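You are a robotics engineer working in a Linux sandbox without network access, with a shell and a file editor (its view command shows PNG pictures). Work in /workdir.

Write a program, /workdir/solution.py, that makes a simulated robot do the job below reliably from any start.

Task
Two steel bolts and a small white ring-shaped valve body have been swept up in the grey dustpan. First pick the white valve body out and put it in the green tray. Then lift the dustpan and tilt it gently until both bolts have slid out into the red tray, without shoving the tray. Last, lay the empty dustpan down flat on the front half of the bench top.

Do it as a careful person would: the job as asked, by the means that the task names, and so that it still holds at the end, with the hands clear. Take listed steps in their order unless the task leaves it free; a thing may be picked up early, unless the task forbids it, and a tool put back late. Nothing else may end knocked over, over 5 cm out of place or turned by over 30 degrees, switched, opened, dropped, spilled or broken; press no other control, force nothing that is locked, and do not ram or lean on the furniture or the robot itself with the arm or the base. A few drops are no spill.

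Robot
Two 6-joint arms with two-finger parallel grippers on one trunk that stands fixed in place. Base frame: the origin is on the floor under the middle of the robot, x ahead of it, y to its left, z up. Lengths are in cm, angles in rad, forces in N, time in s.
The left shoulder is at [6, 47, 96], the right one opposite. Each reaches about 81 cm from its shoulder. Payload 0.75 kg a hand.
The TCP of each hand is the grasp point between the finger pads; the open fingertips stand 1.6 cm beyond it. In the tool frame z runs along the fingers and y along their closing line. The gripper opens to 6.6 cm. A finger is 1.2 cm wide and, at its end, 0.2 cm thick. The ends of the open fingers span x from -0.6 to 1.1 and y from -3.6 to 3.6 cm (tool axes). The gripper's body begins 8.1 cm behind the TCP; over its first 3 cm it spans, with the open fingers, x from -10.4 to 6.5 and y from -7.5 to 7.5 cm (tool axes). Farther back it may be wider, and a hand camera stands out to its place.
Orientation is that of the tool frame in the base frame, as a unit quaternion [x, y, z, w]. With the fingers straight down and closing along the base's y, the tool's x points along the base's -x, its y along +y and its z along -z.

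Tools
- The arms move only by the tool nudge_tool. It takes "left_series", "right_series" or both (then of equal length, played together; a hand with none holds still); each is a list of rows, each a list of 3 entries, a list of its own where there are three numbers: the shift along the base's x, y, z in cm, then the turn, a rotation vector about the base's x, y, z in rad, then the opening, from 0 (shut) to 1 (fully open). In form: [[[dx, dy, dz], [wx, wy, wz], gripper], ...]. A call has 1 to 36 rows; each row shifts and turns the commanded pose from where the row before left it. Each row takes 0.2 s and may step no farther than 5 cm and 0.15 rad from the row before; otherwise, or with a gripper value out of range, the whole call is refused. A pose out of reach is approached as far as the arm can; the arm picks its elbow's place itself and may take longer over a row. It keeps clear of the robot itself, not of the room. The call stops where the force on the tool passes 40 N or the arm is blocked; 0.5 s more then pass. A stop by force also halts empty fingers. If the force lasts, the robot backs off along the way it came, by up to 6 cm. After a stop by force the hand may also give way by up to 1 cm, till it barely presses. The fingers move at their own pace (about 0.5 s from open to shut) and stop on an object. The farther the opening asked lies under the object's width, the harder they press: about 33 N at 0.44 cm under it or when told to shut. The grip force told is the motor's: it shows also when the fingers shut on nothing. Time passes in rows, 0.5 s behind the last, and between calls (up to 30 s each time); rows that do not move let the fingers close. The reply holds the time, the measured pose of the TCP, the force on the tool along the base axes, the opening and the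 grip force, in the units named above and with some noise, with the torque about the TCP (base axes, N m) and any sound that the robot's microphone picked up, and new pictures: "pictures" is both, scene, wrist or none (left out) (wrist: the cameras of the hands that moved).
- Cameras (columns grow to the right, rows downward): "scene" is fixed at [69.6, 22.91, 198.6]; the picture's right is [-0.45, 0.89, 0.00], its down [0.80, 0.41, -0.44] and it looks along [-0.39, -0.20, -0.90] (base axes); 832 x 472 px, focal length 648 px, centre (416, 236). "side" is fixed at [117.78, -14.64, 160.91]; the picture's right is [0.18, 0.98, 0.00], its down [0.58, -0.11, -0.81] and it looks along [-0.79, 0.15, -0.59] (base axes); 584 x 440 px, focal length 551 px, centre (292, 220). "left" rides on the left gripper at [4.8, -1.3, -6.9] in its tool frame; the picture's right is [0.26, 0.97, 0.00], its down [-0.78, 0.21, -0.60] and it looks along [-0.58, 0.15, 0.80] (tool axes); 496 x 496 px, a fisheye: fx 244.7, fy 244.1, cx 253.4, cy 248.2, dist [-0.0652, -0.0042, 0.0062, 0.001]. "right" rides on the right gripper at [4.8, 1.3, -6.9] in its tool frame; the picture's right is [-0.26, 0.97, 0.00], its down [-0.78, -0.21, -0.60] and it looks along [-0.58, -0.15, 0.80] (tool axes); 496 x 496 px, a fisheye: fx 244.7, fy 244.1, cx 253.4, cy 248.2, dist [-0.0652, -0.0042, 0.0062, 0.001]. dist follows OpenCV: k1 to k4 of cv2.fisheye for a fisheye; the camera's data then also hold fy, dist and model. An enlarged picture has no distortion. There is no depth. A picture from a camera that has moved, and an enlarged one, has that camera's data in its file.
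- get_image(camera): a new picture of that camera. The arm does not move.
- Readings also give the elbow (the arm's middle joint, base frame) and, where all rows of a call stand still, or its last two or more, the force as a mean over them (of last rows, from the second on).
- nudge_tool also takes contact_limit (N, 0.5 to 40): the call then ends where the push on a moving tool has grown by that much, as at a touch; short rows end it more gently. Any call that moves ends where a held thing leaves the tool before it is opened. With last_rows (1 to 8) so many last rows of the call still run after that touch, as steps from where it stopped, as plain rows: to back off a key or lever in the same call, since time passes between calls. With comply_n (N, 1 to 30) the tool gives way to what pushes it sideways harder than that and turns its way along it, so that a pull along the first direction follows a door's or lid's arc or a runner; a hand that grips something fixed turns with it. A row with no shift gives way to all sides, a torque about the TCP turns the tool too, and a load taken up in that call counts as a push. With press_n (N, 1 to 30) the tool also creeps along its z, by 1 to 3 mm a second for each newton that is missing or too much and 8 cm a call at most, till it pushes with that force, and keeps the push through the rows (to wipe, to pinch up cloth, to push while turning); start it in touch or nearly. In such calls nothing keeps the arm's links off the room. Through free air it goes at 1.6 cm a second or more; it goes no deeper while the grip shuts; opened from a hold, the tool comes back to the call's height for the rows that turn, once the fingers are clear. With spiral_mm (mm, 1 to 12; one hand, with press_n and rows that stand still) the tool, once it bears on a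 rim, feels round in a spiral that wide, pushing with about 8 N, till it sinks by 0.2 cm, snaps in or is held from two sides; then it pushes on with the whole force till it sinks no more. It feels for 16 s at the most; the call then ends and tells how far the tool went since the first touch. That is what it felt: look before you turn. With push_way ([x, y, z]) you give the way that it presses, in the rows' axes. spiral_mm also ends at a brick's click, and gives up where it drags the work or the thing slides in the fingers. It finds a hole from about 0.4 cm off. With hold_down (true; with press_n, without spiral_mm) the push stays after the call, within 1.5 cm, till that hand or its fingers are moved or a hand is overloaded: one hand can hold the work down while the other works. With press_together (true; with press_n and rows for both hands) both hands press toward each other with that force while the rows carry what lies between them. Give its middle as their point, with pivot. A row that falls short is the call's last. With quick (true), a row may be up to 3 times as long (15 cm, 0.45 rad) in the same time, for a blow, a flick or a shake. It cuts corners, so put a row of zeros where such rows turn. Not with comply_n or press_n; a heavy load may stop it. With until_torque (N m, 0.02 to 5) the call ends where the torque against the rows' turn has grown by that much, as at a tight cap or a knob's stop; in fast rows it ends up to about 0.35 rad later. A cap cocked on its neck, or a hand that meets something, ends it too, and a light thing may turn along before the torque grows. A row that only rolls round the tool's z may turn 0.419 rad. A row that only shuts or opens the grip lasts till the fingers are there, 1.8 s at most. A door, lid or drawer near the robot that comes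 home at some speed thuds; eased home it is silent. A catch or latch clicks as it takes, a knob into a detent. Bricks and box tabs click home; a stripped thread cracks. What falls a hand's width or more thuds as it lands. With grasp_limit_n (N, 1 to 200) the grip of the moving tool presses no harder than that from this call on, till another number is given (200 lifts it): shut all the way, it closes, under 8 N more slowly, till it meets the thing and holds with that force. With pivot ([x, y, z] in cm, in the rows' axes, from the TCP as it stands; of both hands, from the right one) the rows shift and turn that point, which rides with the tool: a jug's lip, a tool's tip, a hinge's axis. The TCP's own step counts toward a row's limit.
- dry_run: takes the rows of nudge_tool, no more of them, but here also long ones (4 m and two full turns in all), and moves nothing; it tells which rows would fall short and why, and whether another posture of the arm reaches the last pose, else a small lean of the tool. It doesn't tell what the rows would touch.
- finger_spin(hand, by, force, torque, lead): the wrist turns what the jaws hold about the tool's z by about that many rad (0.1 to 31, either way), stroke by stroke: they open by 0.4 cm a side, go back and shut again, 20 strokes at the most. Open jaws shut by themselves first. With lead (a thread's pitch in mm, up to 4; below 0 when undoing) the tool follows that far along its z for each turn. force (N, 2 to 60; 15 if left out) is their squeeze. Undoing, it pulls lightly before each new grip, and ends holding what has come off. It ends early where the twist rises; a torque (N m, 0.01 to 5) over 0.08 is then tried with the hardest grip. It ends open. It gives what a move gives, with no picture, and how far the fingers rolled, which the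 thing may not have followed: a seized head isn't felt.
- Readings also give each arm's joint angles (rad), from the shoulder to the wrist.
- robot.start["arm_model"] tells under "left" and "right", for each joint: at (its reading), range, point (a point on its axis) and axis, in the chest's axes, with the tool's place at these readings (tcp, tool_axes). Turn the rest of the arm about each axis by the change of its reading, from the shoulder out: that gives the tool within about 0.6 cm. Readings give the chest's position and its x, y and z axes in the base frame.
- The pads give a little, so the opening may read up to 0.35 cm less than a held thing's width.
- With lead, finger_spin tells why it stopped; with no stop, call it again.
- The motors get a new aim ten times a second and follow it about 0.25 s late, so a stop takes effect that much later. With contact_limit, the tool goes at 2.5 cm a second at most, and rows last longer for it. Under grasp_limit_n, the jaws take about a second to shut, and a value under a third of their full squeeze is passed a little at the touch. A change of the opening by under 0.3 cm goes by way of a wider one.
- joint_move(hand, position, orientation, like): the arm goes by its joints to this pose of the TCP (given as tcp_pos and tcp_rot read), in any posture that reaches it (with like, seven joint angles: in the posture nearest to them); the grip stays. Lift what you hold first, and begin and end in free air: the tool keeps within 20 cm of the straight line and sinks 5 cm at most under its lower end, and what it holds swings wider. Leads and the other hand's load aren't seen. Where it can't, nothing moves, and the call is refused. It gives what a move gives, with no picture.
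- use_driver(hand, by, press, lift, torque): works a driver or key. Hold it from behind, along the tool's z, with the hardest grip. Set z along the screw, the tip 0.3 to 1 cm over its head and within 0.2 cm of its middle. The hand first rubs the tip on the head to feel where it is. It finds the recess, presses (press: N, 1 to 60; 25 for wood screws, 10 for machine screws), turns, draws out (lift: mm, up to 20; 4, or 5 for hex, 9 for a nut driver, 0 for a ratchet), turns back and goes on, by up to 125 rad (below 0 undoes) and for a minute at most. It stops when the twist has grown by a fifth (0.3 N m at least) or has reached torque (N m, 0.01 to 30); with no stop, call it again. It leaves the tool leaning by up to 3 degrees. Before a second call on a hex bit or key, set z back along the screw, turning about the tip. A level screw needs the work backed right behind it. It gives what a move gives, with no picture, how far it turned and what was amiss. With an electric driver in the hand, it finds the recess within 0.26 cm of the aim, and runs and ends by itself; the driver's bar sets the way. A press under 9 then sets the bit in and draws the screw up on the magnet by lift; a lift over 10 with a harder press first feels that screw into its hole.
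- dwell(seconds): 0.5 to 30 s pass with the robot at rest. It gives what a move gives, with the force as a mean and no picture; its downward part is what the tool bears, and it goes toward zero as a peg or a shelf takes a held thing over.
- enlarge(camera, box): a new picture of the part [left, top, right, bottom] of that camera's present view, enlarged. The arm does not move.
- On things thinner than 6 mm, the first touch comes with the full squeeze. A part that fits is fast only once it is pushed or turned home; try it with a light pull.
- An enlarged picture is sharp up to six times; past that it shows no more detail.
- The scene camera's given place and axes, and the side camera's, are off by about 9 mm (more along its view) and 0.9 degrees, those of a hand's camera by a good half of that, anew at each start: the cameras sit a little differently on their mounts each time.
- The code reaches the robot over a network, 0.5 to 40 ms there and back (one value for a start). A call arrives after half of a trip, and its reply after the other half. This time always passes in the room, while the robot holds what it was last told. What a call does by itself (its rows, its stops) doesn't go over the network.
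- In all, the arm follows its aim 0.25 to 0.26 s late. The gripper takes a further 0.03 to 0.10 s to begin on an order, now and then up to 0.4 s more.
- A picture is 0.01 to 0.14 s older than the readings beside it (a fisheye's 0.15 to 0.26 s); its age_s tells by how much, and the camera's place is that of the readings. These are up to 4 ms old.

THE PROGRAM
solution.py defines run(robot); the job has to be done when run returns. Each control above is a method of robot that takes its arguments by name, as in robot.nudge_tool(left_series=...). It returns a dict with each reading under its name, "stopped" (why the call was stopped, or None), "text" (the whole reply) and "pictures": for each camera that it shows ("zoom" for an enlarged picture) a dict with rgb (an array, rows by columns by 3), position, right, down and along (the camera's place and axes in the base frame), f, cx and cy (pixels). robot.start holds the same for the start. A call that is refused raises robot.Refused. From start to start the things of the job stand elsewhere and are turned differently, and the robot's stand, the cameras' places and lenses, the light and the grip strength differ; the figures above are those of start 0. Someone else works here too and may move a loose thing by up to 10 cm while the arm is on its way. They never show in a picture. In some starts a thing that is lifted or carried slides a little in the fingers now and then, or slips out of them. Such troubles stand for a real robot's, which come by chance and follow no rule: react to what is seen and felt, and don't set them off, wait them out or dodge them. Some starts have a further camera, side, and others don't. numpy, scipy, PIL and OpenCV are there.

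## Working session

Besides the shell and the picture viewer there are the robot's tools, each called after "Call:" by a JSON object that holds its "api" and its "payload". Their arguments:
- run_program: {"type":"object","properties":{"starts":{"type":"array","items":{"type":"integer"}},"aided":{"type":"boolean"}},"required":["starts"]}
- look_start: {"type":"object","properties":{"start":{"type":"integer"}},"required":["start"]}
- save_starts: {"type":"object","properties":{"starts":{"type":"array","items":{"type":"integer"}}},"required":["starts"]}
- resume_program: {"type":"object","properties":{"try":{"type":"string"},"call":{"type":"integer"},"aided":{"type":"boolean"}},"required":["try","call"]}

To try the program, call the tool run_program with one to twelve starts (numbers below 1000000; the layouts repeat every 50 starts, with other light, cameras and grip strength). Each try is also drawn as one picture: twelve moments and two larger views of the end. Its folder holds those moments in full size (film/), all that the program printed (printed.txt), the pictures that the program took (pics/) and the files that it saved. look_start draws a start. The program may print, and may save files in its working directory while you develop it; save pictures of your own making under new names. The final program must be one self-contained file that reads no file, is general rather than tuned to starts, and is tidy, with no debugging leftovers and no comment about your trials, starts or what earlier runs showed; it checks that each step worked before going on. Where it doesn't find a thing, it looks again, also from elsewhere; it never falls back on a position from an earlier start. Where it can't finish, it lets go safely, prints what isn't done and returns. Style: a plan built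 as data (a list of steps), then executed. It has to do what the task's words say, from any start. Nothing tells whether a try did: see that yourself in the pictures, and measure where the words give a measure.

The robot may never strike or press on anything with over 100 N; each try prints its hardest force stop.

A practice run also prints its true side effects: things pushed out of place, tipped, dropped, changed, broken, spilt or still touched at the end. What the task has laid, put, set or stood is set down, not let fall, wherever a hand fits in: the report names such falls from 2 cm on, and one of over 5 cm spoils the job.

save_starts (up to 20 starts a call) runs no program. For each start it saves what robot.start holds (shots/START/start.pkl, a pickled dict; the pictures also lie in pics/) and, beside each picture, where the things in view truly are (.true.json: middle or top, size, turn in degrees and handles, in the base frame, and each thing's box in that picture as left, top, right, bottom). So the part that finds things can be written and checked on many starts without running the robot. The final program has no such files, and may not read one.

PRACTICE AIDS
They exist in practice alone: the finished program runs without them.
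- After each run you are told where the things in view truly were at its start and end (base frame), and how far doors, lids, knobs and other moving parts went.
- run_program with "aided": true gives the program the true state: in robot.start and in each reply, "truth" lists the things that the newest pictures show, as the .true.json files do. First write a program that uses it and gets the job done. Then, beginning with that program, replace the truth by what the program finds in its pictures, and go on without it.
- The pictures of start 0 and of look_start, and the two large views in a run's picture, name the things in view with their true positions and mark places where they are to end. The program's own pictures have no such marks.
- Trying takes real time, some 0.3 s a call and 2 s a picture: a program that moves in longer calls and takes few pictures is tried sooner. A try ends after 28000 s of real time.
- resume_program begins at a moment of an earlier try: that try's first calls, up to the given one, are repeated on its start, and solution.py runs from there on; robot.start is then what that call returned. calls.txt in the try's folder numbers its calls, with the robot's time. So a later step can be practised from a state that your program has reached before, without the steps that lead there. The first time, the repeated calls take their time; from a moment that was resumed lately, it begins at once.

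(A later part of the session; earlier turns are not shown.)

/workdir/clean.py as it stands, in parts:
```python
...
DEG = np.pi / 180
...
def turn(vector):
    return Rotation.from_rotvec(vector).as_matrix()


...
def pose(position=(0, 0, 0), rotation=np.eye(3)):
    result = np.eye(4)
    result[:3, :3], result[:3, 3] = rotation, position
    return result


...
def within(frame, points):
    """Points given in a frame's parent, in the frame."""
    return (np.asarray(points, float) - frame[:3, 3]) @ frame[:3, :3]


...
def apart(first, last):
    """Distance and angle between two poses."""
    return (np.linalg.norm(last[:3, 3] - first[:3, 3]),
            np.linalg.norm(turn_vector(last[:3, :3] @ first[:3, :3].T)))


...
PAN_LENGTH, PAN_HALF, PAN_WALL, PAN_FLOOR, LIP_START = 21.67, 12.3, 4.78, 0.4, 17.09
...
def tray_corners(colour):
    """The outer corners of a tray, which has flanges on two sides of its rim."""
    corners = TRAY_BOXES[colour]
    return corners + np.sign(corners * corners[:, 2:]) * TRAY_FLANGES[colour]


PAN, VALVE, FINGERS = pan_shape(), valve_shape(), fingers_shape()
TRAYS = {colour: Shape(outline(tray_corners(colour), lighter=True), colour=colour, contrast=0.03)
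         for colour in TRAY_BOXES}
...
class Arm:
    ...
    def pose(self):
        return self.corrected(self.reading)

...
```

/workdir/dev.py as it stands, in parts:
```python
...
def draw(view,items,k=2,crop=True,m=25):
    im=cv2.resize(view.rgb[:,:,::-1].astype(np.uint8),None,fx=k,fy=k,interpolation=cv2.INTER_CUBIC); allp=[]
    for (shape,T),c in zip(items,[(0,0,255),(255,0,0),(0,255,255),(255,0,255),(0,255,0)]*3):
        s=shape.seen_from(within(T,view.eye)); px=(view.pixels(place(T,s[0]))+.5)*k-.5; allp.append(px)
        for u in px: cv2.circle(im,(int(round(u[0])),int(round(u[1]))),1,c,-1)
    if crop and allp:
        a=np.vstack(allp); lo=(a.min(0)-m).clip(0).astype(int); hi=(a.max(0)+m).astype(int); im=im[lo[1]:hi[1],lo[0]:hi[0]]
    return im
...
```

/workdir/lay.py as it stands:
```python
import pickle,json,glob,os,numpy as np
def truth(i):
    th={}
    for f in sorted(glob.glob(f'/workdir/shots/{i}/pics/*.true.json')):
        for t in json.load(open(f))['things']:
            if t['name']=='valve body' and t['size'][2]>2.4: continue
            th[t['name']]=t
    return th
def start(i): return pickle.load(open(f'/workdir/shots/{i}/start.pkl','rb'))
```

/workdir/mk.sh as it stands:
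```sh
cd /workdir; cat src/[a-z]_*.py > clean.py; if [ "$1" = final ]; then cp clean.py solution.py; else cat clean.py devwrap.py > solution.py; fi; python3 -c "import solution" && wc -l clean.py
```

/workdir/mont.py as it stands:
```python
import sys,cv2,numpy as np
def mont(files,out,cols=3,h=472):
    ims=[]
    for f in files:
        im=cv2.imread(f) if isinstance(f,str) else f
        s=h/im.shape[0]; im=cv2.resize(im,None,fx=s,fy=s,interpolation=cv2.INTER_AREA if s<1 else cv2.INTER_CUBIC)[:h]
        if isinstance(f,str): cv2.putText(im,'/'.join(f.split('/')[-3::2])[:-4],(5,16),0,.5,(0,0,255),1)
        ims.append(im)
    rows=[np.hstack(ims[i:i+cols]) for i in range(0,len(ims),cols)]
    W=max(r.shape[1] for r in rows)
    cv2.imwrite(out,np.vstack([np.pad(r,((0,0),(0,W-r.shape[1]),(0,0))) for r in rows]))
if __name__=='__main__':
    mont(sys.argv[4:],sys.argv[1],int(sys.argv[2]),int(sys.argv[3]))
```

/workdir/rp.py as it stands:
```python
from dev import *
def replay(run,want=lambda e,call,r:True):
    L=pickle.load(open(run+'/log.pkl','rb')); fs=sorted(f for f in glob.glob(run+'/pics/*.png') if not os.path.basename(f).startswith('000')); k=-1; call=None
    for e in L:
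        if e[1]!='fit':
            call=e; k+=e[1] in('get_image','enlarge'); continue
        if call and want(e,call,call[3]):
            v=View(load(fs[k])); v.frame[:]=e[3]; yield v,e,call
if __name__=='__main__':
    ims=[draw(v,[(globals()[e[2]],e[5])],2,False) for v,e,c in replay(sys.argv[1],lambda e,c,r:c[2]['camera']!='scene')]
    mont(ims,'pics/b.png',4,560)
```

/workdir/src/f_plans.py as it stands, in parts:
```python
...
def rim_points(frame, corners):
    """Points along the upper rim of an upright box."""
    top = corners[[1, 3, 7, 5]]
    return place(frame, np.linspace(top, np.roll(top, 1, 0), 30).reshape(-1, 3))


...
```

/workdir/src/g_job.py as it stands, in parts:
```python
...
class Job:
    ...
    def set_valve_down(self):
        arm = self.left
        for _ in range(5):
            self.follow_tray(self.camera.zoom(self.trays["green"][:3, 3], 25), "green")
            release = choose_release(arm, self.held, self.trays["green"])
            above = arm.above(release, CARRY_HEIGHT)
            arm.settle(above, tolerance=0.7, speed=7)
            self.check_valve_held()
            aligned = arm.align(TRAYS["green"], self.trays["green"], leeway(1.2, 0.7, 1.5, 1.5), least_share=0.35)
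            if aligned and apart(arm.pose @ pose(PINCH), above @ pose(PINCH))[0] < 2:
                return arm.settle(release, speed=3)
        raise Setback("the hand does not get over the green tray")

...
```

View /workdir/pics/b.png

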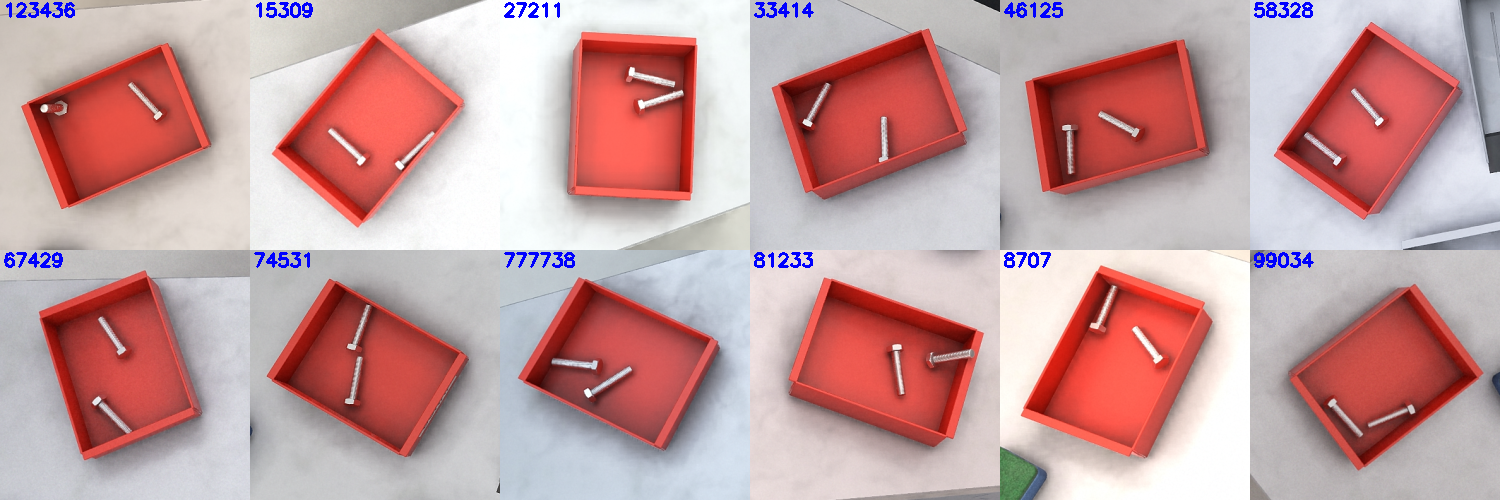

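```bash
cd /workdir && cat > t27.py <<'E'
from dev import *
import re
num=lambda s:[float(x) for x in re.findall(r'-?\d+\.?\d*',s)]
for run in sys.argv[1:]:
    pan=None; out=[]; t0=None
    for ln in open(run+'/printed.txt'):
        if 'fit PAN' in ln:
            n=num(ln); pan=pose(n[:3],Rotation.from_euler('ZYX',n[3:6],degrees=True).as_matrix()); p=n[4]; sl=n[10]
        if "find_tray ('red'" in ln and 'None' not in ln:
            n=num(ln); tray=pose(n[:3],turn(n[3]*DEG*Z)); t0=tray if t0 is None else t0
            l=within(pan,rim_points(tray,tray_corners('red'))); m=(l[:,0]>0)&(l[:,0]<PAN_LENGTH)&(abs(l[:,1])<PAN_HALF)
            if m.any(): out.append('%d:%.1f(%.1f)'%(round(p),-l[m,2].max(),apart(t0,tray)[0])+('*%.1f'%sl if abs(sl)>3 else ''))
    print(run[14:].ljust(7),' '.join(out))
E
python3 t27.py runs/030*; grep -a "out of reach" runs/030_start67429/printed.txt | cut -c100-400; python3 - <<'E'
import sys; sys.argv=['x']
from rp import *
l=list(replay('runs/030_start123436',lambda e,c,r:e[2]=='GREEN'))
l2=list(replay('runs/030_start46125',lambda e,c,r:e[2]=='VALVE' and c[2]['camera']=='left'))
mont([draw(v,[(TRAYS['green'],e[5])],2,False) for v,e,c in l]+[draw(v,[(VALVE,e[5])],2,False) for v,e,c in l2[-2:]],'pics/b.png',3,560)
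E
```

```text
123436  -3:4.1(0.1) -3:4.3(0.1) 8:1.8(0.1) 15:0.5(0.1) 21:0.5(0.3) 28:0.3(0.3) -5:6.9(0.3) -4:5.5(0.3)
15309   -2:3.0(0.1) -3:3.6(0.1) 11:0.8(0.1)*3.3 8:1.9(0.1) 14:1.5(0.1) 21:1.3(0.3) 27:1.3(0.3) -2:4.7(0.3) -3:4.5(0.3)
27211   -2:3.6(0.0) -3:3.9(0.0) 7:2.4(0.0) 15:0.8(0.0) 21:0.9(0.5) 27:1.1(0.5) -3:5.3(0.5) -3:4.6(0.5)
33414   0:3.0(0.1) -2:3.2(0.1) 6:3.0(0.1) 15:1.2(0.1) 21:1.5(0.1) 27:1.6(0.1) -2:4.5(0.1) -3:4.6(0.1)
46125   -3:3.7(0.1) -3:3.8(0.1) 7:1.8(0.1) 7:2.1(0.1) 16:0.4(0.1) 15:0.7(0.1) 21:0.8(0.1) 28:0.3(0.1) 28:0.7(0.1) -4:6.1(0.1) -4:4.8(0.1)
58328   -3:3.4(0.1) -4:4.3(0.0) 9:1.0(0.0) 7:2.0(0.0) 16:0.4(0.1) 16:0.4(0.1) 21:1.0(0.0) 28:0.6(0.0) 27:0.9(0.0) -6:7.4(0.0) -3:5.5(0.0) -2:3.7(0.0)
67429   -3:3.6(0.1) -3:3.4(0.1) 6:3.1(0.1) 7:2.4(0.1) 15:1.1(0.1) 21:1.5(0.7) 21:1.0(0.8) 27:1.3(0.8) -3:5.2(0.8) -3:4.8(0.8)
74531   -1:3.1(0.1) -2:3.4(0.1) 7:2.7(0.1) 14:1.5(0.1) 21:1.4(0.3) 27:1.3(0.3) -2:4.4(0.3) -3:4.0(0.3)
777738  0:2.6(0.1)*3.6 -2:3.6(0.1) 7:2.5(0.1) 15:1.3(0.1) 21:1.2(0.2) 27:1.1(0.2) -3:5.3(0.2) -4:5.3(0.2)
81233   0:3.4(0.1)*3.1 -4:4.2(0.1) 7:2.0(0.1) 16:0.7(0.1) 21:0.9(0.1) 27:1.0(0.1) -4:6.1(0.2) -3:4.6(0.2)
8707    -3:4.0(0.1) -3:3.7(0.1) 7:2.6(0.1) 15:1.0(0.1) 22:1.0(0.6) 22:0.9(0.6) 27:1.5(0.6) -3:5.4(0.6) -3:5.1(0.6)
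99034   -4:3.9(0.0) -3:3.8(0.1) 7:2.4(0.1) 15:1.3(0.1) 21:1.4(0.0) 27:1.0(0.0) -2:5.5(0.0) -1:4.6(0.0)
 out of reach, approached as far as the arm can', 'row 9 (row 9: joint 5 at its end (1 is at the shoulder); short by 0.4 cm and 0.0 rad)')
```

View /workdir/pics/b.png

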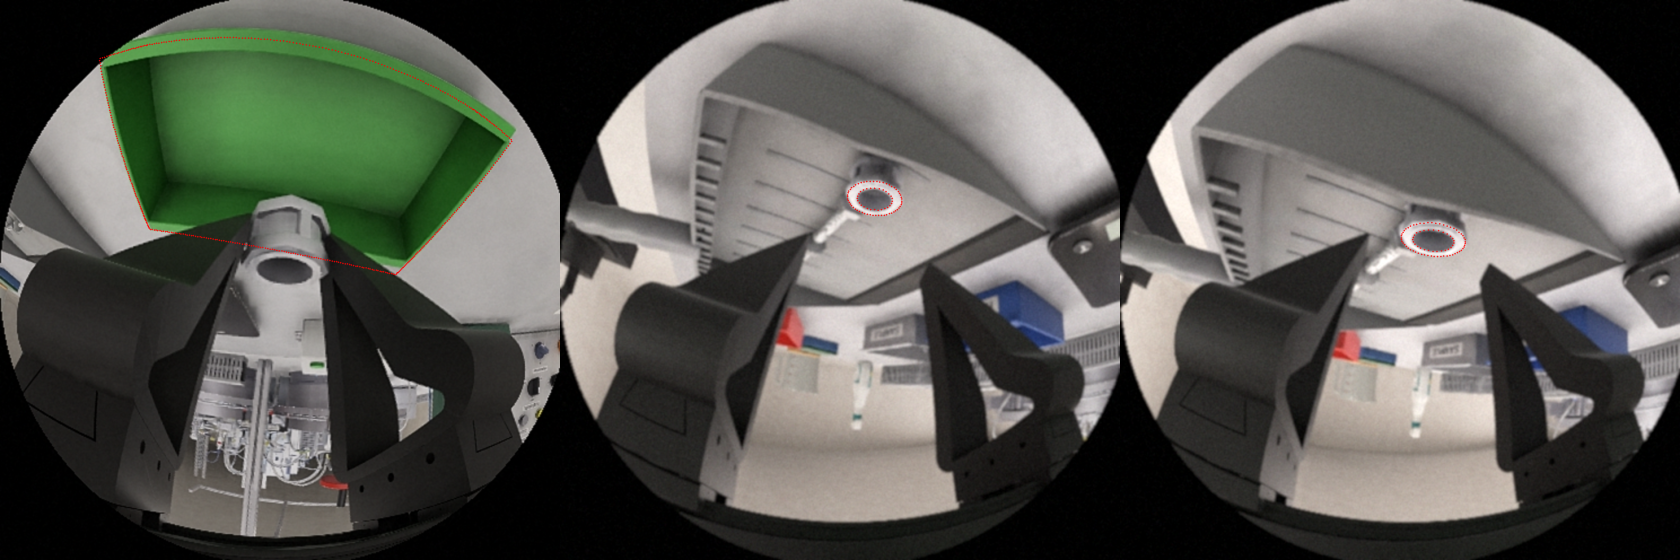

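```bash
cd /workdir && sed -i 's/least_share=0.35/least_share=0.3/' src/g_job.py && sh mk.sh final && cmp clean.py solution.py && grep -n "print(\|open(\|truth\|pickle\|import " solution.py; grep -n "#" solution.py | grep -v "# -----"; awk 'length>120' solution.py | wc -l
```

```text
1174 clean.py
7:import itertools
8:from collections import namedtuple
9:from functools import partial
11:import cv2
12:import numpy as np
13:from scipy import ndimage, optimize
14:from scipy.spatial import ConvexHull
15:from scipy.spatial.transform import Rotation
1162:            print(f"Could not {goal}: {trouble}")
1173:            print("Not done:", "; ".join(left.goal for left in PLAN[number:]))
120:        grazing = 0.2 * normals.prod(1).sum(1).clip(0)  # lines on a face vanish when it is seen edge-on
151:BENCH_FRONT = np.array([38, 0, BENCH_Z])  # about the middle of what both arms reach
153:# The pan's frame lies under the middle of its back wall, with x toward the lip.
163:# A finger in the tool frame, with y from its pad: four corners at the tip and four at the root.
172:VALVE_AREAS, BOLT_AREAS = (3, 12), (0.5, 5.3)  # the least and most cm2 that one of them covers from above
173:CELL = 0.2  # spacing of the grids on which floors are searched
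421:READING_ERROR = leeway(3.2, 0.7, 2.5, 3.5)  # how far the reading of a hand and the scene camera may disagree
422:CLOSE_ERROR = leeway(0.5, 0.7, 2, 1.2)  # the same, a short way from where its camera has corrected the reading
539:EASY_REACH = 57.5  # from shoulder to wrist; a straighter arm moves in jerks
542:CARRY_HEIGHT = 6.3  # of a carried thing's underside over the bench: just clear of all rims
574:        self.slack = np.ones(2)  # the way that shoulder and elbow last turned, from 0 to 1
744:PINCH = np.array([0.35, 0, 1.15])  # the point of the tool that holds the valve body
747:LIFT_HEIGHT, POUR_HEIGHT = 8.6, 5.4  # of the lip over the bench
748:# The stages of the pour: the pan's pitch, and how fast (rad/s) it is reached.
750:# The hand's way to the handle, as shifts from the grip in the pan's frame.
752:BOLT_ROW = np.array([0.9, 5.9])  # half size of the two bolts as they leave the lip
869:        self.grip = None  # the right tool's pose in the pan's frame
870:        self.held = None  # the valve body's middle in the left tool's frame
873:    # Looking.
898:        if self.pan_home is None:  # the pan lies on the bench, which tells the camera's true height and lean
934:    # The valve body, with the left hand.
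980:    # The dustpan, with the right hand.
1030:        freed = self.pan @ pose(-1.5 * X)  # from whatever stands before the lip
1123:            self.pan_home = self.pan_home @ pose(-X)  # its lip rests on something, so it needs more room
1150:# After a setback each of these is tried, so that both hands end empty and clear.
0
```

Call:
{"api": "run_program", "payload": {"starts": [40,41,42,43,44,45,46,47,48,49]}}

```text
start 40: the program ran to its end; ended at 204 s after 89 calls; force stops 0; side effects: none; picture: runs/031_start40/film.png
truly, at the start (base frame, cm): valve body middle [52.7, 12.0, 89.5], turned -90.0 degrees; passed tray middle [50.9, 34.6, 90.0], turned 87.0 degrees; dustpan middle [48.9, 4.0, 91.2], turned 0.0 degrees; scrap tray middle [47.8, -38.5, 90.2], turned -140.0 degrees; bolt middle [52.7, 7.0, 89.2], turned -90.0 degrees; bolt middle [52.7, 1.0, 89.2], turned -90.0 degrees; bench top top [60.0, 20.0, 88.0], turned -90.0 degrees
truly, at the end (base frame, cm): valve body middle [50.9, 35.1, 89.4], turned -19.0 degrees; passed tray middle [50.9, 34.6, 90.0], turned 87.0 degrees; dustpan middle [48.0, 1.9, 91.2], turned 0.0 degrees; scrap tray middle [47.9, -38.7, 90.2], turned -140.0 degrees; bolt middle [42.9, -35.4, 89.2], turned -126.0 degrees; bolt middle [50.1, -42.4, 88.9], turned 129.0 degrees; bench top top [60.0, 20.0, 88.0], turned -90.0 degrees
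truly, parts that move: kitchen scale tare button slides from 0 (shut) to 2 (open) mm: -0 at the start, -0 to -0 on the way, -0 at the end; seal test button slides from 0 (shut) to 4 (open) mm: -0 at the start, -0 to -0 on the way, -0 at the end; sealing screw turns from 0 (shut) to 1980 (open) degrees: 0 at the start, 0 to 0 on the way, 0 at the end

start 41: the program ran to its end; ended at 202 s after 91 calls; force stops 0; side effects: none; picture: runs/031_start41/film.png
truly, at the start (base frame, cm): valve body middle [47.7, 7.0, 89.5], turned -90.0 degrees; passed tray middle [48.3, 24.6, 90.0], turned 64.0 degrees; dustpan middle [43.9, -1.0, 91.2], turned 0.0 degrees; scrap tray middle [46.7, -37.6, 90.2], turned 9.0 degrees; bolt middle [47.7, 2.0, 89.2], turned -90.0 degrees; bolt middle [47.7, -4.0, 89.2], turned -90.0 degrees; bench top top [55.0, 15.0, 88.0], turned -90.0 degrees
truly, at the end (base frame, cm): valve body middle [48.2, 24.4, 89.4], turned -40.0 degrees; passed tray middle [48.3, 24.6, 90.0], turned 64.0 degrees; dustpan middle [43.1, -2.9, 91.2], turned 0.0 degrees; scrap tray middle [46.8, -37.8, 90.2], turned 9.0 degrees; bolt middle [49.8, -42.6, 88.9], turned 174.0 degrees; bolt middle [46.5, -44.9, 89.0], turned -170.0 degrees; bench top top [55.0, 15.0, 88.0], turned -90.0 degrees
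truly, parts that move: kitchen scale tare button slides from 0 (shut) to 2 (open) mm: -0 at the start, -0 to -0 on the way, -0 at the end; seal test button slides from 0 (shut) to 4 (open) mm: -0 at the start, -0 to -0 on the way, -0 at the end; sealing pad slides from 0 (shut) to 4 (open) mm: -0 at the start, -0 to -0 on the way, -0 at the end; pressure plate slides from 0 (shut) to 52 (open) mm: 0 at the start, 0 to 0 on the way, 0 at the end; sealing screw turns from 0 (shut) to 1980 (open) degrees: 0 at the start, 0 to 0 on the way, 0 at the end

start 42: the program ran to its end; ended at 203 s after 93 calls; force stops 0; side effects: none; picture: runs/031_start42/film.png
truly, at the start (base frame, cm): valve body middle [42.7, 2.0, 89.5], turned -90.0 degrees; passed tray middle [40.7, 22.5, 90.0], turned 67.0 degrees; dustpan middle [38.9, -6.0, 91.2], turned 0.0 degrees; scrap tray middle [44.7, -40.1, 90.2], turned -167.0 degrees; bolt middle [42.7, -3.0, 89.2], turned -90.0 degrees; bolt middle [42.7, -9.0, 89.2], turned -90.0 degrees; bench top top [50.0, 10.0, 88.0], turned -90.0 degrees
truly, at the end (base frame, cm): valve body middle [40.4, 22.6, 89.4], turned -24.0 degrees; passed tray middle [40.7, 22.5, 90.0], turned 67.0 degrees; dustpan middle [38.1, -7.9, 91.2], turned 0.0 degrees; scrap tray middle [44.8, -40.4, 90.2], turned -167.0 degrees; bolt middle [49.0, -44.9, 89.1], turned -80.0 degrees; bolt middle [44.5, -47.8, 88.8], turned -161.0 degrees; bench top top [50.0, 10.0, 88.0], turned -90.0 degrees
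truly, parts that move: kitchen scale tare button slides from 0 (shut) to 2 (open) mm: -0 at the start, -0 to -0 on the way, -0 at the end; seal test button slides from 0 (shut) to 4 (open) mm: -0 at the start, -0 to -0 on the way, -0 at the end; pressure plate slides from 0 (shut) to 52 (open) mm: 0 at the start, 0 to 0 on the way, 0 at the end; sealing screw turns from 0 (shut) to 1980 (open) degrees: 0 at the start, 0 to 0 on the way, 0 at the end

start 43: the program ran to its end; ended at 194 s after 85 calls; force stops 0; side effects: none; picture: runs/031_start43/film.png
truly, at the start (base frame, cm): valve body middle [52.7, 12.0, 89.5], turned -90.0 degrees; passed tray middle [48.4, 36.8, 90.0], turned 176.0 degrees; dustpan middle [48.9, 4.0, 91.2], turned 0.0 degrees; scrap tray middle [53.6, -23.8, 90.2], turned 77.0 degrees; bolt middle [52.7, 7.0, 89.2], turned -90.0 degrees; bolt middle [52.7, 1.0, 89.2], turned -90.0 degrees; bench top top [60.0, 20.0, 88.0], turned -90.0 degrees
truly, at the end (base frame, cm): valve body middle [48.2, 36.8, 89.4], turned -103.0 degrees; passed tray middle [48.4, 36.8, 90.0], turned 176.0 degrees; dustpan middle [48.1, 1.8, 91.2], turned 0.0 degrees; scrap tray middle [53.7, -23.8, 90.2], turned 77.0 degrees; bolt middle [57.6, -27.5, 89.1], turned -9.0 degrees; bolt middle [60.4, -26.9, 89.6], turned 59.0 degrees; bench top top [60.0, 20.0, 88.0], turned -90.0 degrees
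truly, parts that move: kitchen scale tare button slides from 0 (shut) to 2 (open) mm: -0 at the start, -0 to -0 on the way, -0 at the end; seal test button slides from 0 (shut) to 4 (open) mm: -0 at the start, -0 to -0 on the way, -0 at the end

start 44: the program ran to its end; ended at 199 s after 87 calls; force stops 0; side effects: none; picture: runs/031_start44/film.png
truly, at the start (base frame, cm): valve body middle [47.7, 2.0, 89.5], turned -90.0 degrees; passed tray middle [43.8, 23.4, 90.0], turned 128.0 degrees; dustpan middle [43.9, -6.0, 91.2], turned 0.0 degrees; scrap tray middle [48.6, -32.7, 90.2], turned 100.0 degrees; bolt middle [47.7, -3.0, 89.2], turned -90.0 degrees; bolt middle [47.7, -9.0, 89.2], turned -90.0 degrees; bench top top [55.0, 10.0, 88.0], turned -90.0 degrees
truly, at the end (base frame, cm): valve body middle [43.9, 23.3, 89.4], turned -149.0 degrees; passed tray middle [43.8, 23.4, 90.0], turned 128.0 degrees; dustpan middle [42.9, -8.2, 91.2], turned 0.0 degrees; scrap tray middle [48.5, -33.2, 90.2], turned 101.0 degrees; bolt middle [43.8, -33.6, 89.2], turned -56.0 degrees; bolt middle [42.4, -36.9, 88.9], turned -88.0 degrees; bench top top [55.0, 10.0, 88.0], turned -90.0 degrees
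truly, parts that move: kitchen scale tare button slides from 0 (shut) to 2 (open) mm: -0 at the start, -0 to -0 on the way, -0 at the end; seal test button slides from 0 (shut) to 4 (open) mm: -0 at the start, -0 to -0 on the way, -0 at the end; sealing pad slides from 0 (shut) to 4 (open) mm: -0 at the start, -0 to -0 on the way, -0 at the end; pressure plate slides from 0 (shut) to 52 (open) mm: 0 at the start, 0 to 0 on the way, 0 at the end; sealing screw turns from 0 (shut) to 1980 (open) degrees: 0 at the start, 0 to 0 on the way, 0 at the end

start 45: the program ran to its end; ended at 200 s after 92 calls; force stops 0; side effects: none; picture: runs/031_start45/film.png
truly, at the start (base frame, cm): valve body middle [42.7, 12.0, 89.5], turned -90.0 degrees; passed tray middle [42.6, 32.2, 90.0], turned 177.0 degrees; dustpan middle [38.9, 4.0, 91.2], turned 0.0 degrees; scrap tray middle [39.4, -42.5, 90.2], turned -51.0 degrees; bolt middle [42.7, 7.0, 89.2], turned -90.0 degrees; bolt middle [42.7, 1.0, 89.2], turned -90.0 degrees; bench top top [50.0, 20.0, 88.0], turned -90.0 degrees
truly, at the end (base frame, cm): valve body middle [42.5, 32.3, 89.4], turned -91.0 degrees; passed tray middle [42.6, 32.2, 90.0], turned 177.0 degrees; dustpan middle [37.9, 1.5, 91.2], turned 0.0 degrees; scrap tray middle [39.5, -42.7, 90.2], turned -50.0 degrees; bolt middle [42.5, -42.8, 89.2], turned -73.0 degrees; bolt middle [37.0, -48.2, 89.1], turned -137.0 degrees; bench top top [50.0, 20.0, 88.0], turned -90.0 degrees
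truly, parts that move: kitchen scale tare button slides from 0 (shut) to 2 (open) mm: -0 at the start, -0 to -0 on the way, -0 at the end; seal test button slides from 0 (shut) to 4 (open) mm: -0 at the start, -0 to -0 on the way, -0 at the end

start 46: the program ran to its end; ended at 195 s after 90 calls; force stops 0; side effects: none; picture: runs/031_start46/film.png
truly, at the start (base frame, cm): valve body middle [47.7, 12.0, 89.5], turned -90.0 degrees; passed tray middle [46.0, 28.4, 90.0], turned -19.0 degrees; dustpan middle [43.9, 4.0, 91.2], turned 0.0 degrees; scrap tray middle [44.0, -33.8, 90.2], turned 158.0 degrees; bolt middle [47.7, 7.0, 89.2], turned -90.0 degrees; bolt middle [47.7, 1.0, 89.2], turned -90.0 degrees; bench top top [55.0, 20.0, 88.0], turned -90.0 degrees
truly, at the end (base frame, cm): valve body middle [45.9, 28.6, 89.4], turned -110.0 degrees; passed tray middle [46.0, 28.4, 90.0], turned -19.0 degrees; dustpan middle [43.0, 1.8, 91.2], turned 0.0 degrees; scrap tray middle [44.3, -34.0, 90.2], turned 158.0 degrees; bolt middle [45.8, -38.7, 89.1], turned -174.0 degrees; bolt middle [44.8, -40.6, 88.9], turned -178.0 degrees; bench top top [55.0, 20.0, 88.0], turned -90.0 degrees
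truly, parts that move: kitchen scale tare button slides from 0 (shut) to 2 (open) mm: -0 at the start, -0 to -0 on the way, -0 at the end; seal test button slides from 0 (shut) to 4 (open) mm: -0 at the start, -0 to -0 on the way, -0 at the end; sealing screw turns from 0 (shut) to 1980 (open) degrees: 0 at the start, 0 to 0 on the way, 0 at the end

start 47: the program ran to its end; ended at 198 s after 89 calls; force stops 0; side effects: none; picture: runs/031_start47/film.png
truly, at the start (base frame, cm): valve body middle [47.7, 2.0, 89.5], turned -90.0 degrees; passed tray middle [45.9, 32.2, 90.0], turned -64.0 degrees; dustpan middle [43.9, -6.0, 91.2], turned 0.0 degrees; scrap tray middle [46.0, -36.0, 90.2], turned 127.0 degrees; bolt middle [47.7, -3.0, 89.2], turned -90.0 degrees; bolt middle [47.7, -9.0, 89.2], turned -90.0 degrees; bench top top [55.0, 10.0, 88.0], turned -90.0 degrees
truly, at the end (base frame, cm): valve body middle [46.0, 32.1, 89.4], turned -158.0 degrees; passed tray middle [45.9, 32.2, 90.0], turned -64.0 degrees; dustpan middle [43.1, -7.9, 91.2], turned 0.0 degrees; scrap tray middle [46.1, -36.1, 90.2], turned 126.0 degrees; bolt middle [52.1, -38.3, 89.1], turned -129.0 degrees; bolt middle [42.9, -40.1, 88.9], turned -161.0 degrees; bench top top [55.0, 10.0, 88.0], turned -90.0 degrees
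truly, parts that move: kitchen scale tare button slides from 0 (shut) to 2 (open) mm: -0 at the start, -0 to -0 on the way, -0 at the end; seal test button slides from 0 (shut) to 4 (open) mm: -0 at the start, -0 to -0 on the way, -0 at the end; sealing pad slides from 0 (shut) to 4 (open) mm: -0 at the start, -0 to -0 on the way, -0 at the end; pressure plate slides from 0 (shut) to 52 (open) mm: 0 at the start, 0 to 0 on the way, 0 at the end; right press button slides from 0 (shut) to 4 (open) mm: -0 at the start, -0 to -0 on the way, -0 at the end

start 48: the program ran to its end; ended at 189 s after 84 calls; force stops 0; side effects: none; picture: runs/031_start48/film.png
truly, at the start (base frame, cm): valve body middle [42.7, 7.0, 89.5], turned -90.0 degrees; passed tray middle [38.1, 24.9, 90.0], turned -109.0 degrees; dustpan middle [38.9, -1.0, 91.2], turned 0.0 degrees; scrap tray middle [49.9, -28.4, 90.2], turned 19.0 degrees; bolt middle [42.7, 2.0, 89.2], turned -90.0 degrees; bolt middle [42.7, -4.0, 89.2], turned -90.0 degrees; bench top top [50.0, 15.0, 88.0], turned -90.0 degrees
truly, at the end (base frame, cm): valve body middle [38.0, 24.9, 89.4], turned -49.0 degrees; passed tray middle [38.1, 24.9, 90.0], turned -109.0 degrees; dustpan middle [38.0, -3.1, 91.2], turned 0.0 degrees; scrap tray middle [50.0, -28.6, 90.2], turned 18.0 degrees; bolt middle [52.8, -34.1, 88.8], turned -152.0 degrees; bolt middle [52.6, -35.7, 89.1], turned -157.0 degrees; bench top top [50.0, 15.0, 88.0], turned -90.0 degrees
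truly, parts that move: kitchen scale tare button slides from 0 (shut) to 2 (open) mm: -0 at the start, -0 to -0 on the way, -0 at the end; seal test button slides from 0 (shut) to 4 (open) mm: -0 at the start, -0 to -0 on the way, -0 at the end

start 49: the program ran to its end; ended at 213 s after 100 calls; force stops 0; side effects: none; picture: runs/031_start49/film.png
truly, at the start (base frame, cm): valve body middle [52.7, 7.0, 89.5], turned -90.0 degrees; passed tray middle [50.2, 35.7, 90.0], turned 131.0 degrees; dustpan middle [48.9, -1.0, 91.2], turned 0.0 degrees; scrap tray middle [47.2, -41.2, 90.2], turned 45.0 degrees; bolt middle [52.7, 2.0, 89.2], turned -90.0 degrees; bolt middle [52.7, -4.0, 89.2], turned -90.0 degrees; bench top top [60.0, 15.0, 88.0], turned -90.0 degrees
truly, at the end (base frame, cm): valve body middle [50.3, 35.7, 89.4], turned -127.0 degrees; passed tray middle [50.2, 35.7, 90.0], turned 131.0 degrees; dustpan middle [47.9, -3.1, 91.2], turned 0.0 degrees; scrap tray middle [47.2, -41.2, 90.2], turned 45.0 degrees; bolt middle [46.9, -42.0, 89.2], turned -132.0 degrees; bolt middle [49.4, -46.6, 88.9], turned -32.0 degrees; bench top top [60.0, 15.0, 88.0], turned -90.0 degrees
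truly, parts that move: kitchen scale tare button slides from 0 (shut) to 2 (open) mm: -0 at the start, -0 to -0 on the way, -0 at the end; seal test button slides from 0 (shut) to 4 (open) mm: -0 at the start, -0 to -0 on the way, -0 at the end; sealing pad slides from 0 (shut) to 4 (open) mm: -0 at the start, -0 to -0 on the way, -0 at the end; pressure plate slides from 0 (shut) to 52 (open) mm: 0 at the start, 0 to 0 on the way, 0 at the end
```

```bash
cd /workdir && for r in runs/031*; do echo "$r: [$(cat $r/printed.txt | tr -s '\n' ' ')] $(cmp $r/solution.py solution.py)"; done; ls runs/031_start40/film; python3 - <<'E'
import glob,cv2,numpy as np
from mont import mont
ims=[]
for r in sorted(glob.glob('runs/031*')):
    im=cv2.imread(sorted(glob.glob(r+'/pics/*_scene.png'))[-1]); cv2.putText(im,r[-2:],(10,40),0,1.2,(255,0,0),3); ims.append(im)
mont(ims,'pics/b.png',3,400)
ims=[]
for r in sorted(glob.glob('runs/031*')):
    z=sorted(glob.glob(r+'/pics/*_zoom.png'))
    for f in z[-2:]:
        im=cv2.resize(cv2.imread(f),(300,300),interpolation=cv2.INTER_AREA); cv2.putText(im,r[-2:],(5,25),0,.8,(255,0,0),2); ims.append(im)
mont(ims,'pics/c.png',8,250)
# red tray shift and bolts in the tray's frame
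D={40:((47.8,-38.5),(47.9,-38.7),-140,(42.9,-35.4),(50.1,-42.4)),41:((46.7,-37.6),(46.8,-37.8),9,(49.8,-42.6),(46.5,-44.9)),42:((44.7,-40.1),(44.8,-40.4),-167,(49,-44.9),(44.5,-47.8)),43:((53.6,-23.8),(53.7,-23.8),77,(57.6,-27.5),(60.4,-26.9)),44:((48.6,-32.7),(48.5,-33.2),101,(43.8,-33.6),(42.4,-36.9)),45:((39.4,-42.5),(39.5,-42.7),-50,(42.5,-42.8),(37,-48.2)),46:((44,-33.8),(44.3,-34),158,(45.8,-38.7),(44.8,-40.6)),47:((46,-36),(46.1,-36.1),126,(52.1,-38.3),(42.9,-40.1)),48:((49.9,-28.4),(50,-28.6),18,(52.8,-34.1),(52.6,-35.7)),49:((47.2,-41.2),(47.2,-41.2),45,(46.9,-42),(49.4,-46.6))}
for k,(a,b,y,*bs) in D.items():
    c,s=np.cos(np.radians(y)),np.sin(np.radians(y)); print(k,'shift %.2f'%np.hypot(*np.subtract(a,b)),'bolts (limits 6.65, 8.65)',((np.array(bs)-b)@[[c,-s],[s,c]]).round(1).tolist())
E
```

```text
runs/031_start40: [] 
runs/031_start41: [] 
runs/031_start42: [] 
runs/031_start43: [] 
runs/031_start44: [] 
runs/031_start45: [] 
runs/031_start46: [] 
runs/031_start47: [] 
runs/031_start48: [] 
runs/031_start49: [] 
00_0s.png
01_10s.png
02_22s.png
03_49s.png
04_62s.png
05_81s.png
06_97s.png
07_121s.png
08_142s.png
09_160s.png
10_180s.png
11_204s.png
40 shift 0.22 bolts (limits 6.65, 8.65) [[1.7, -5.7], [0.7, 4.2]]
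41 shift 0.22 bolts (limits 6.65, 8.65) [[2.2, -5.2], [-1.4, -7.0]]
42 shift 0.32 bolts (limits 6.65, 8.65) [[-3.1, 5.3], [2.0, 7.1]]
43 shift 0.10 bolts (limits 6.65, 8.65) [[-2.7, -4.6], [-1.5, -7.2]]
44 shift 0.51 bolts (limits 6.65, 8.65) [[0.5, 4.7], [-2.5, 6.7]]
45 shift 0.22 bolts (limits 6.65, 8.65) [[2.0, 2.2], [2.6, -5.5]]
46 shift 0.36 bolts (limits 6.65, 8.65) [[-3.2, 3.8], [-2.9, 5.9]]
47 shift 0.14 bolts (limits 6.65, 8.65) [[-5.3, -3.6], [-1.4, 4.9]]
48 shift 0.22 bolts (limits 6.65, 8.65) [[1.0, -6.1], [0.3, -7.6]]
49 shift 0.00 bolts (limits 6.65, 8.65) [[-0.8, -0.4], [-2.3, -5.4]]
```

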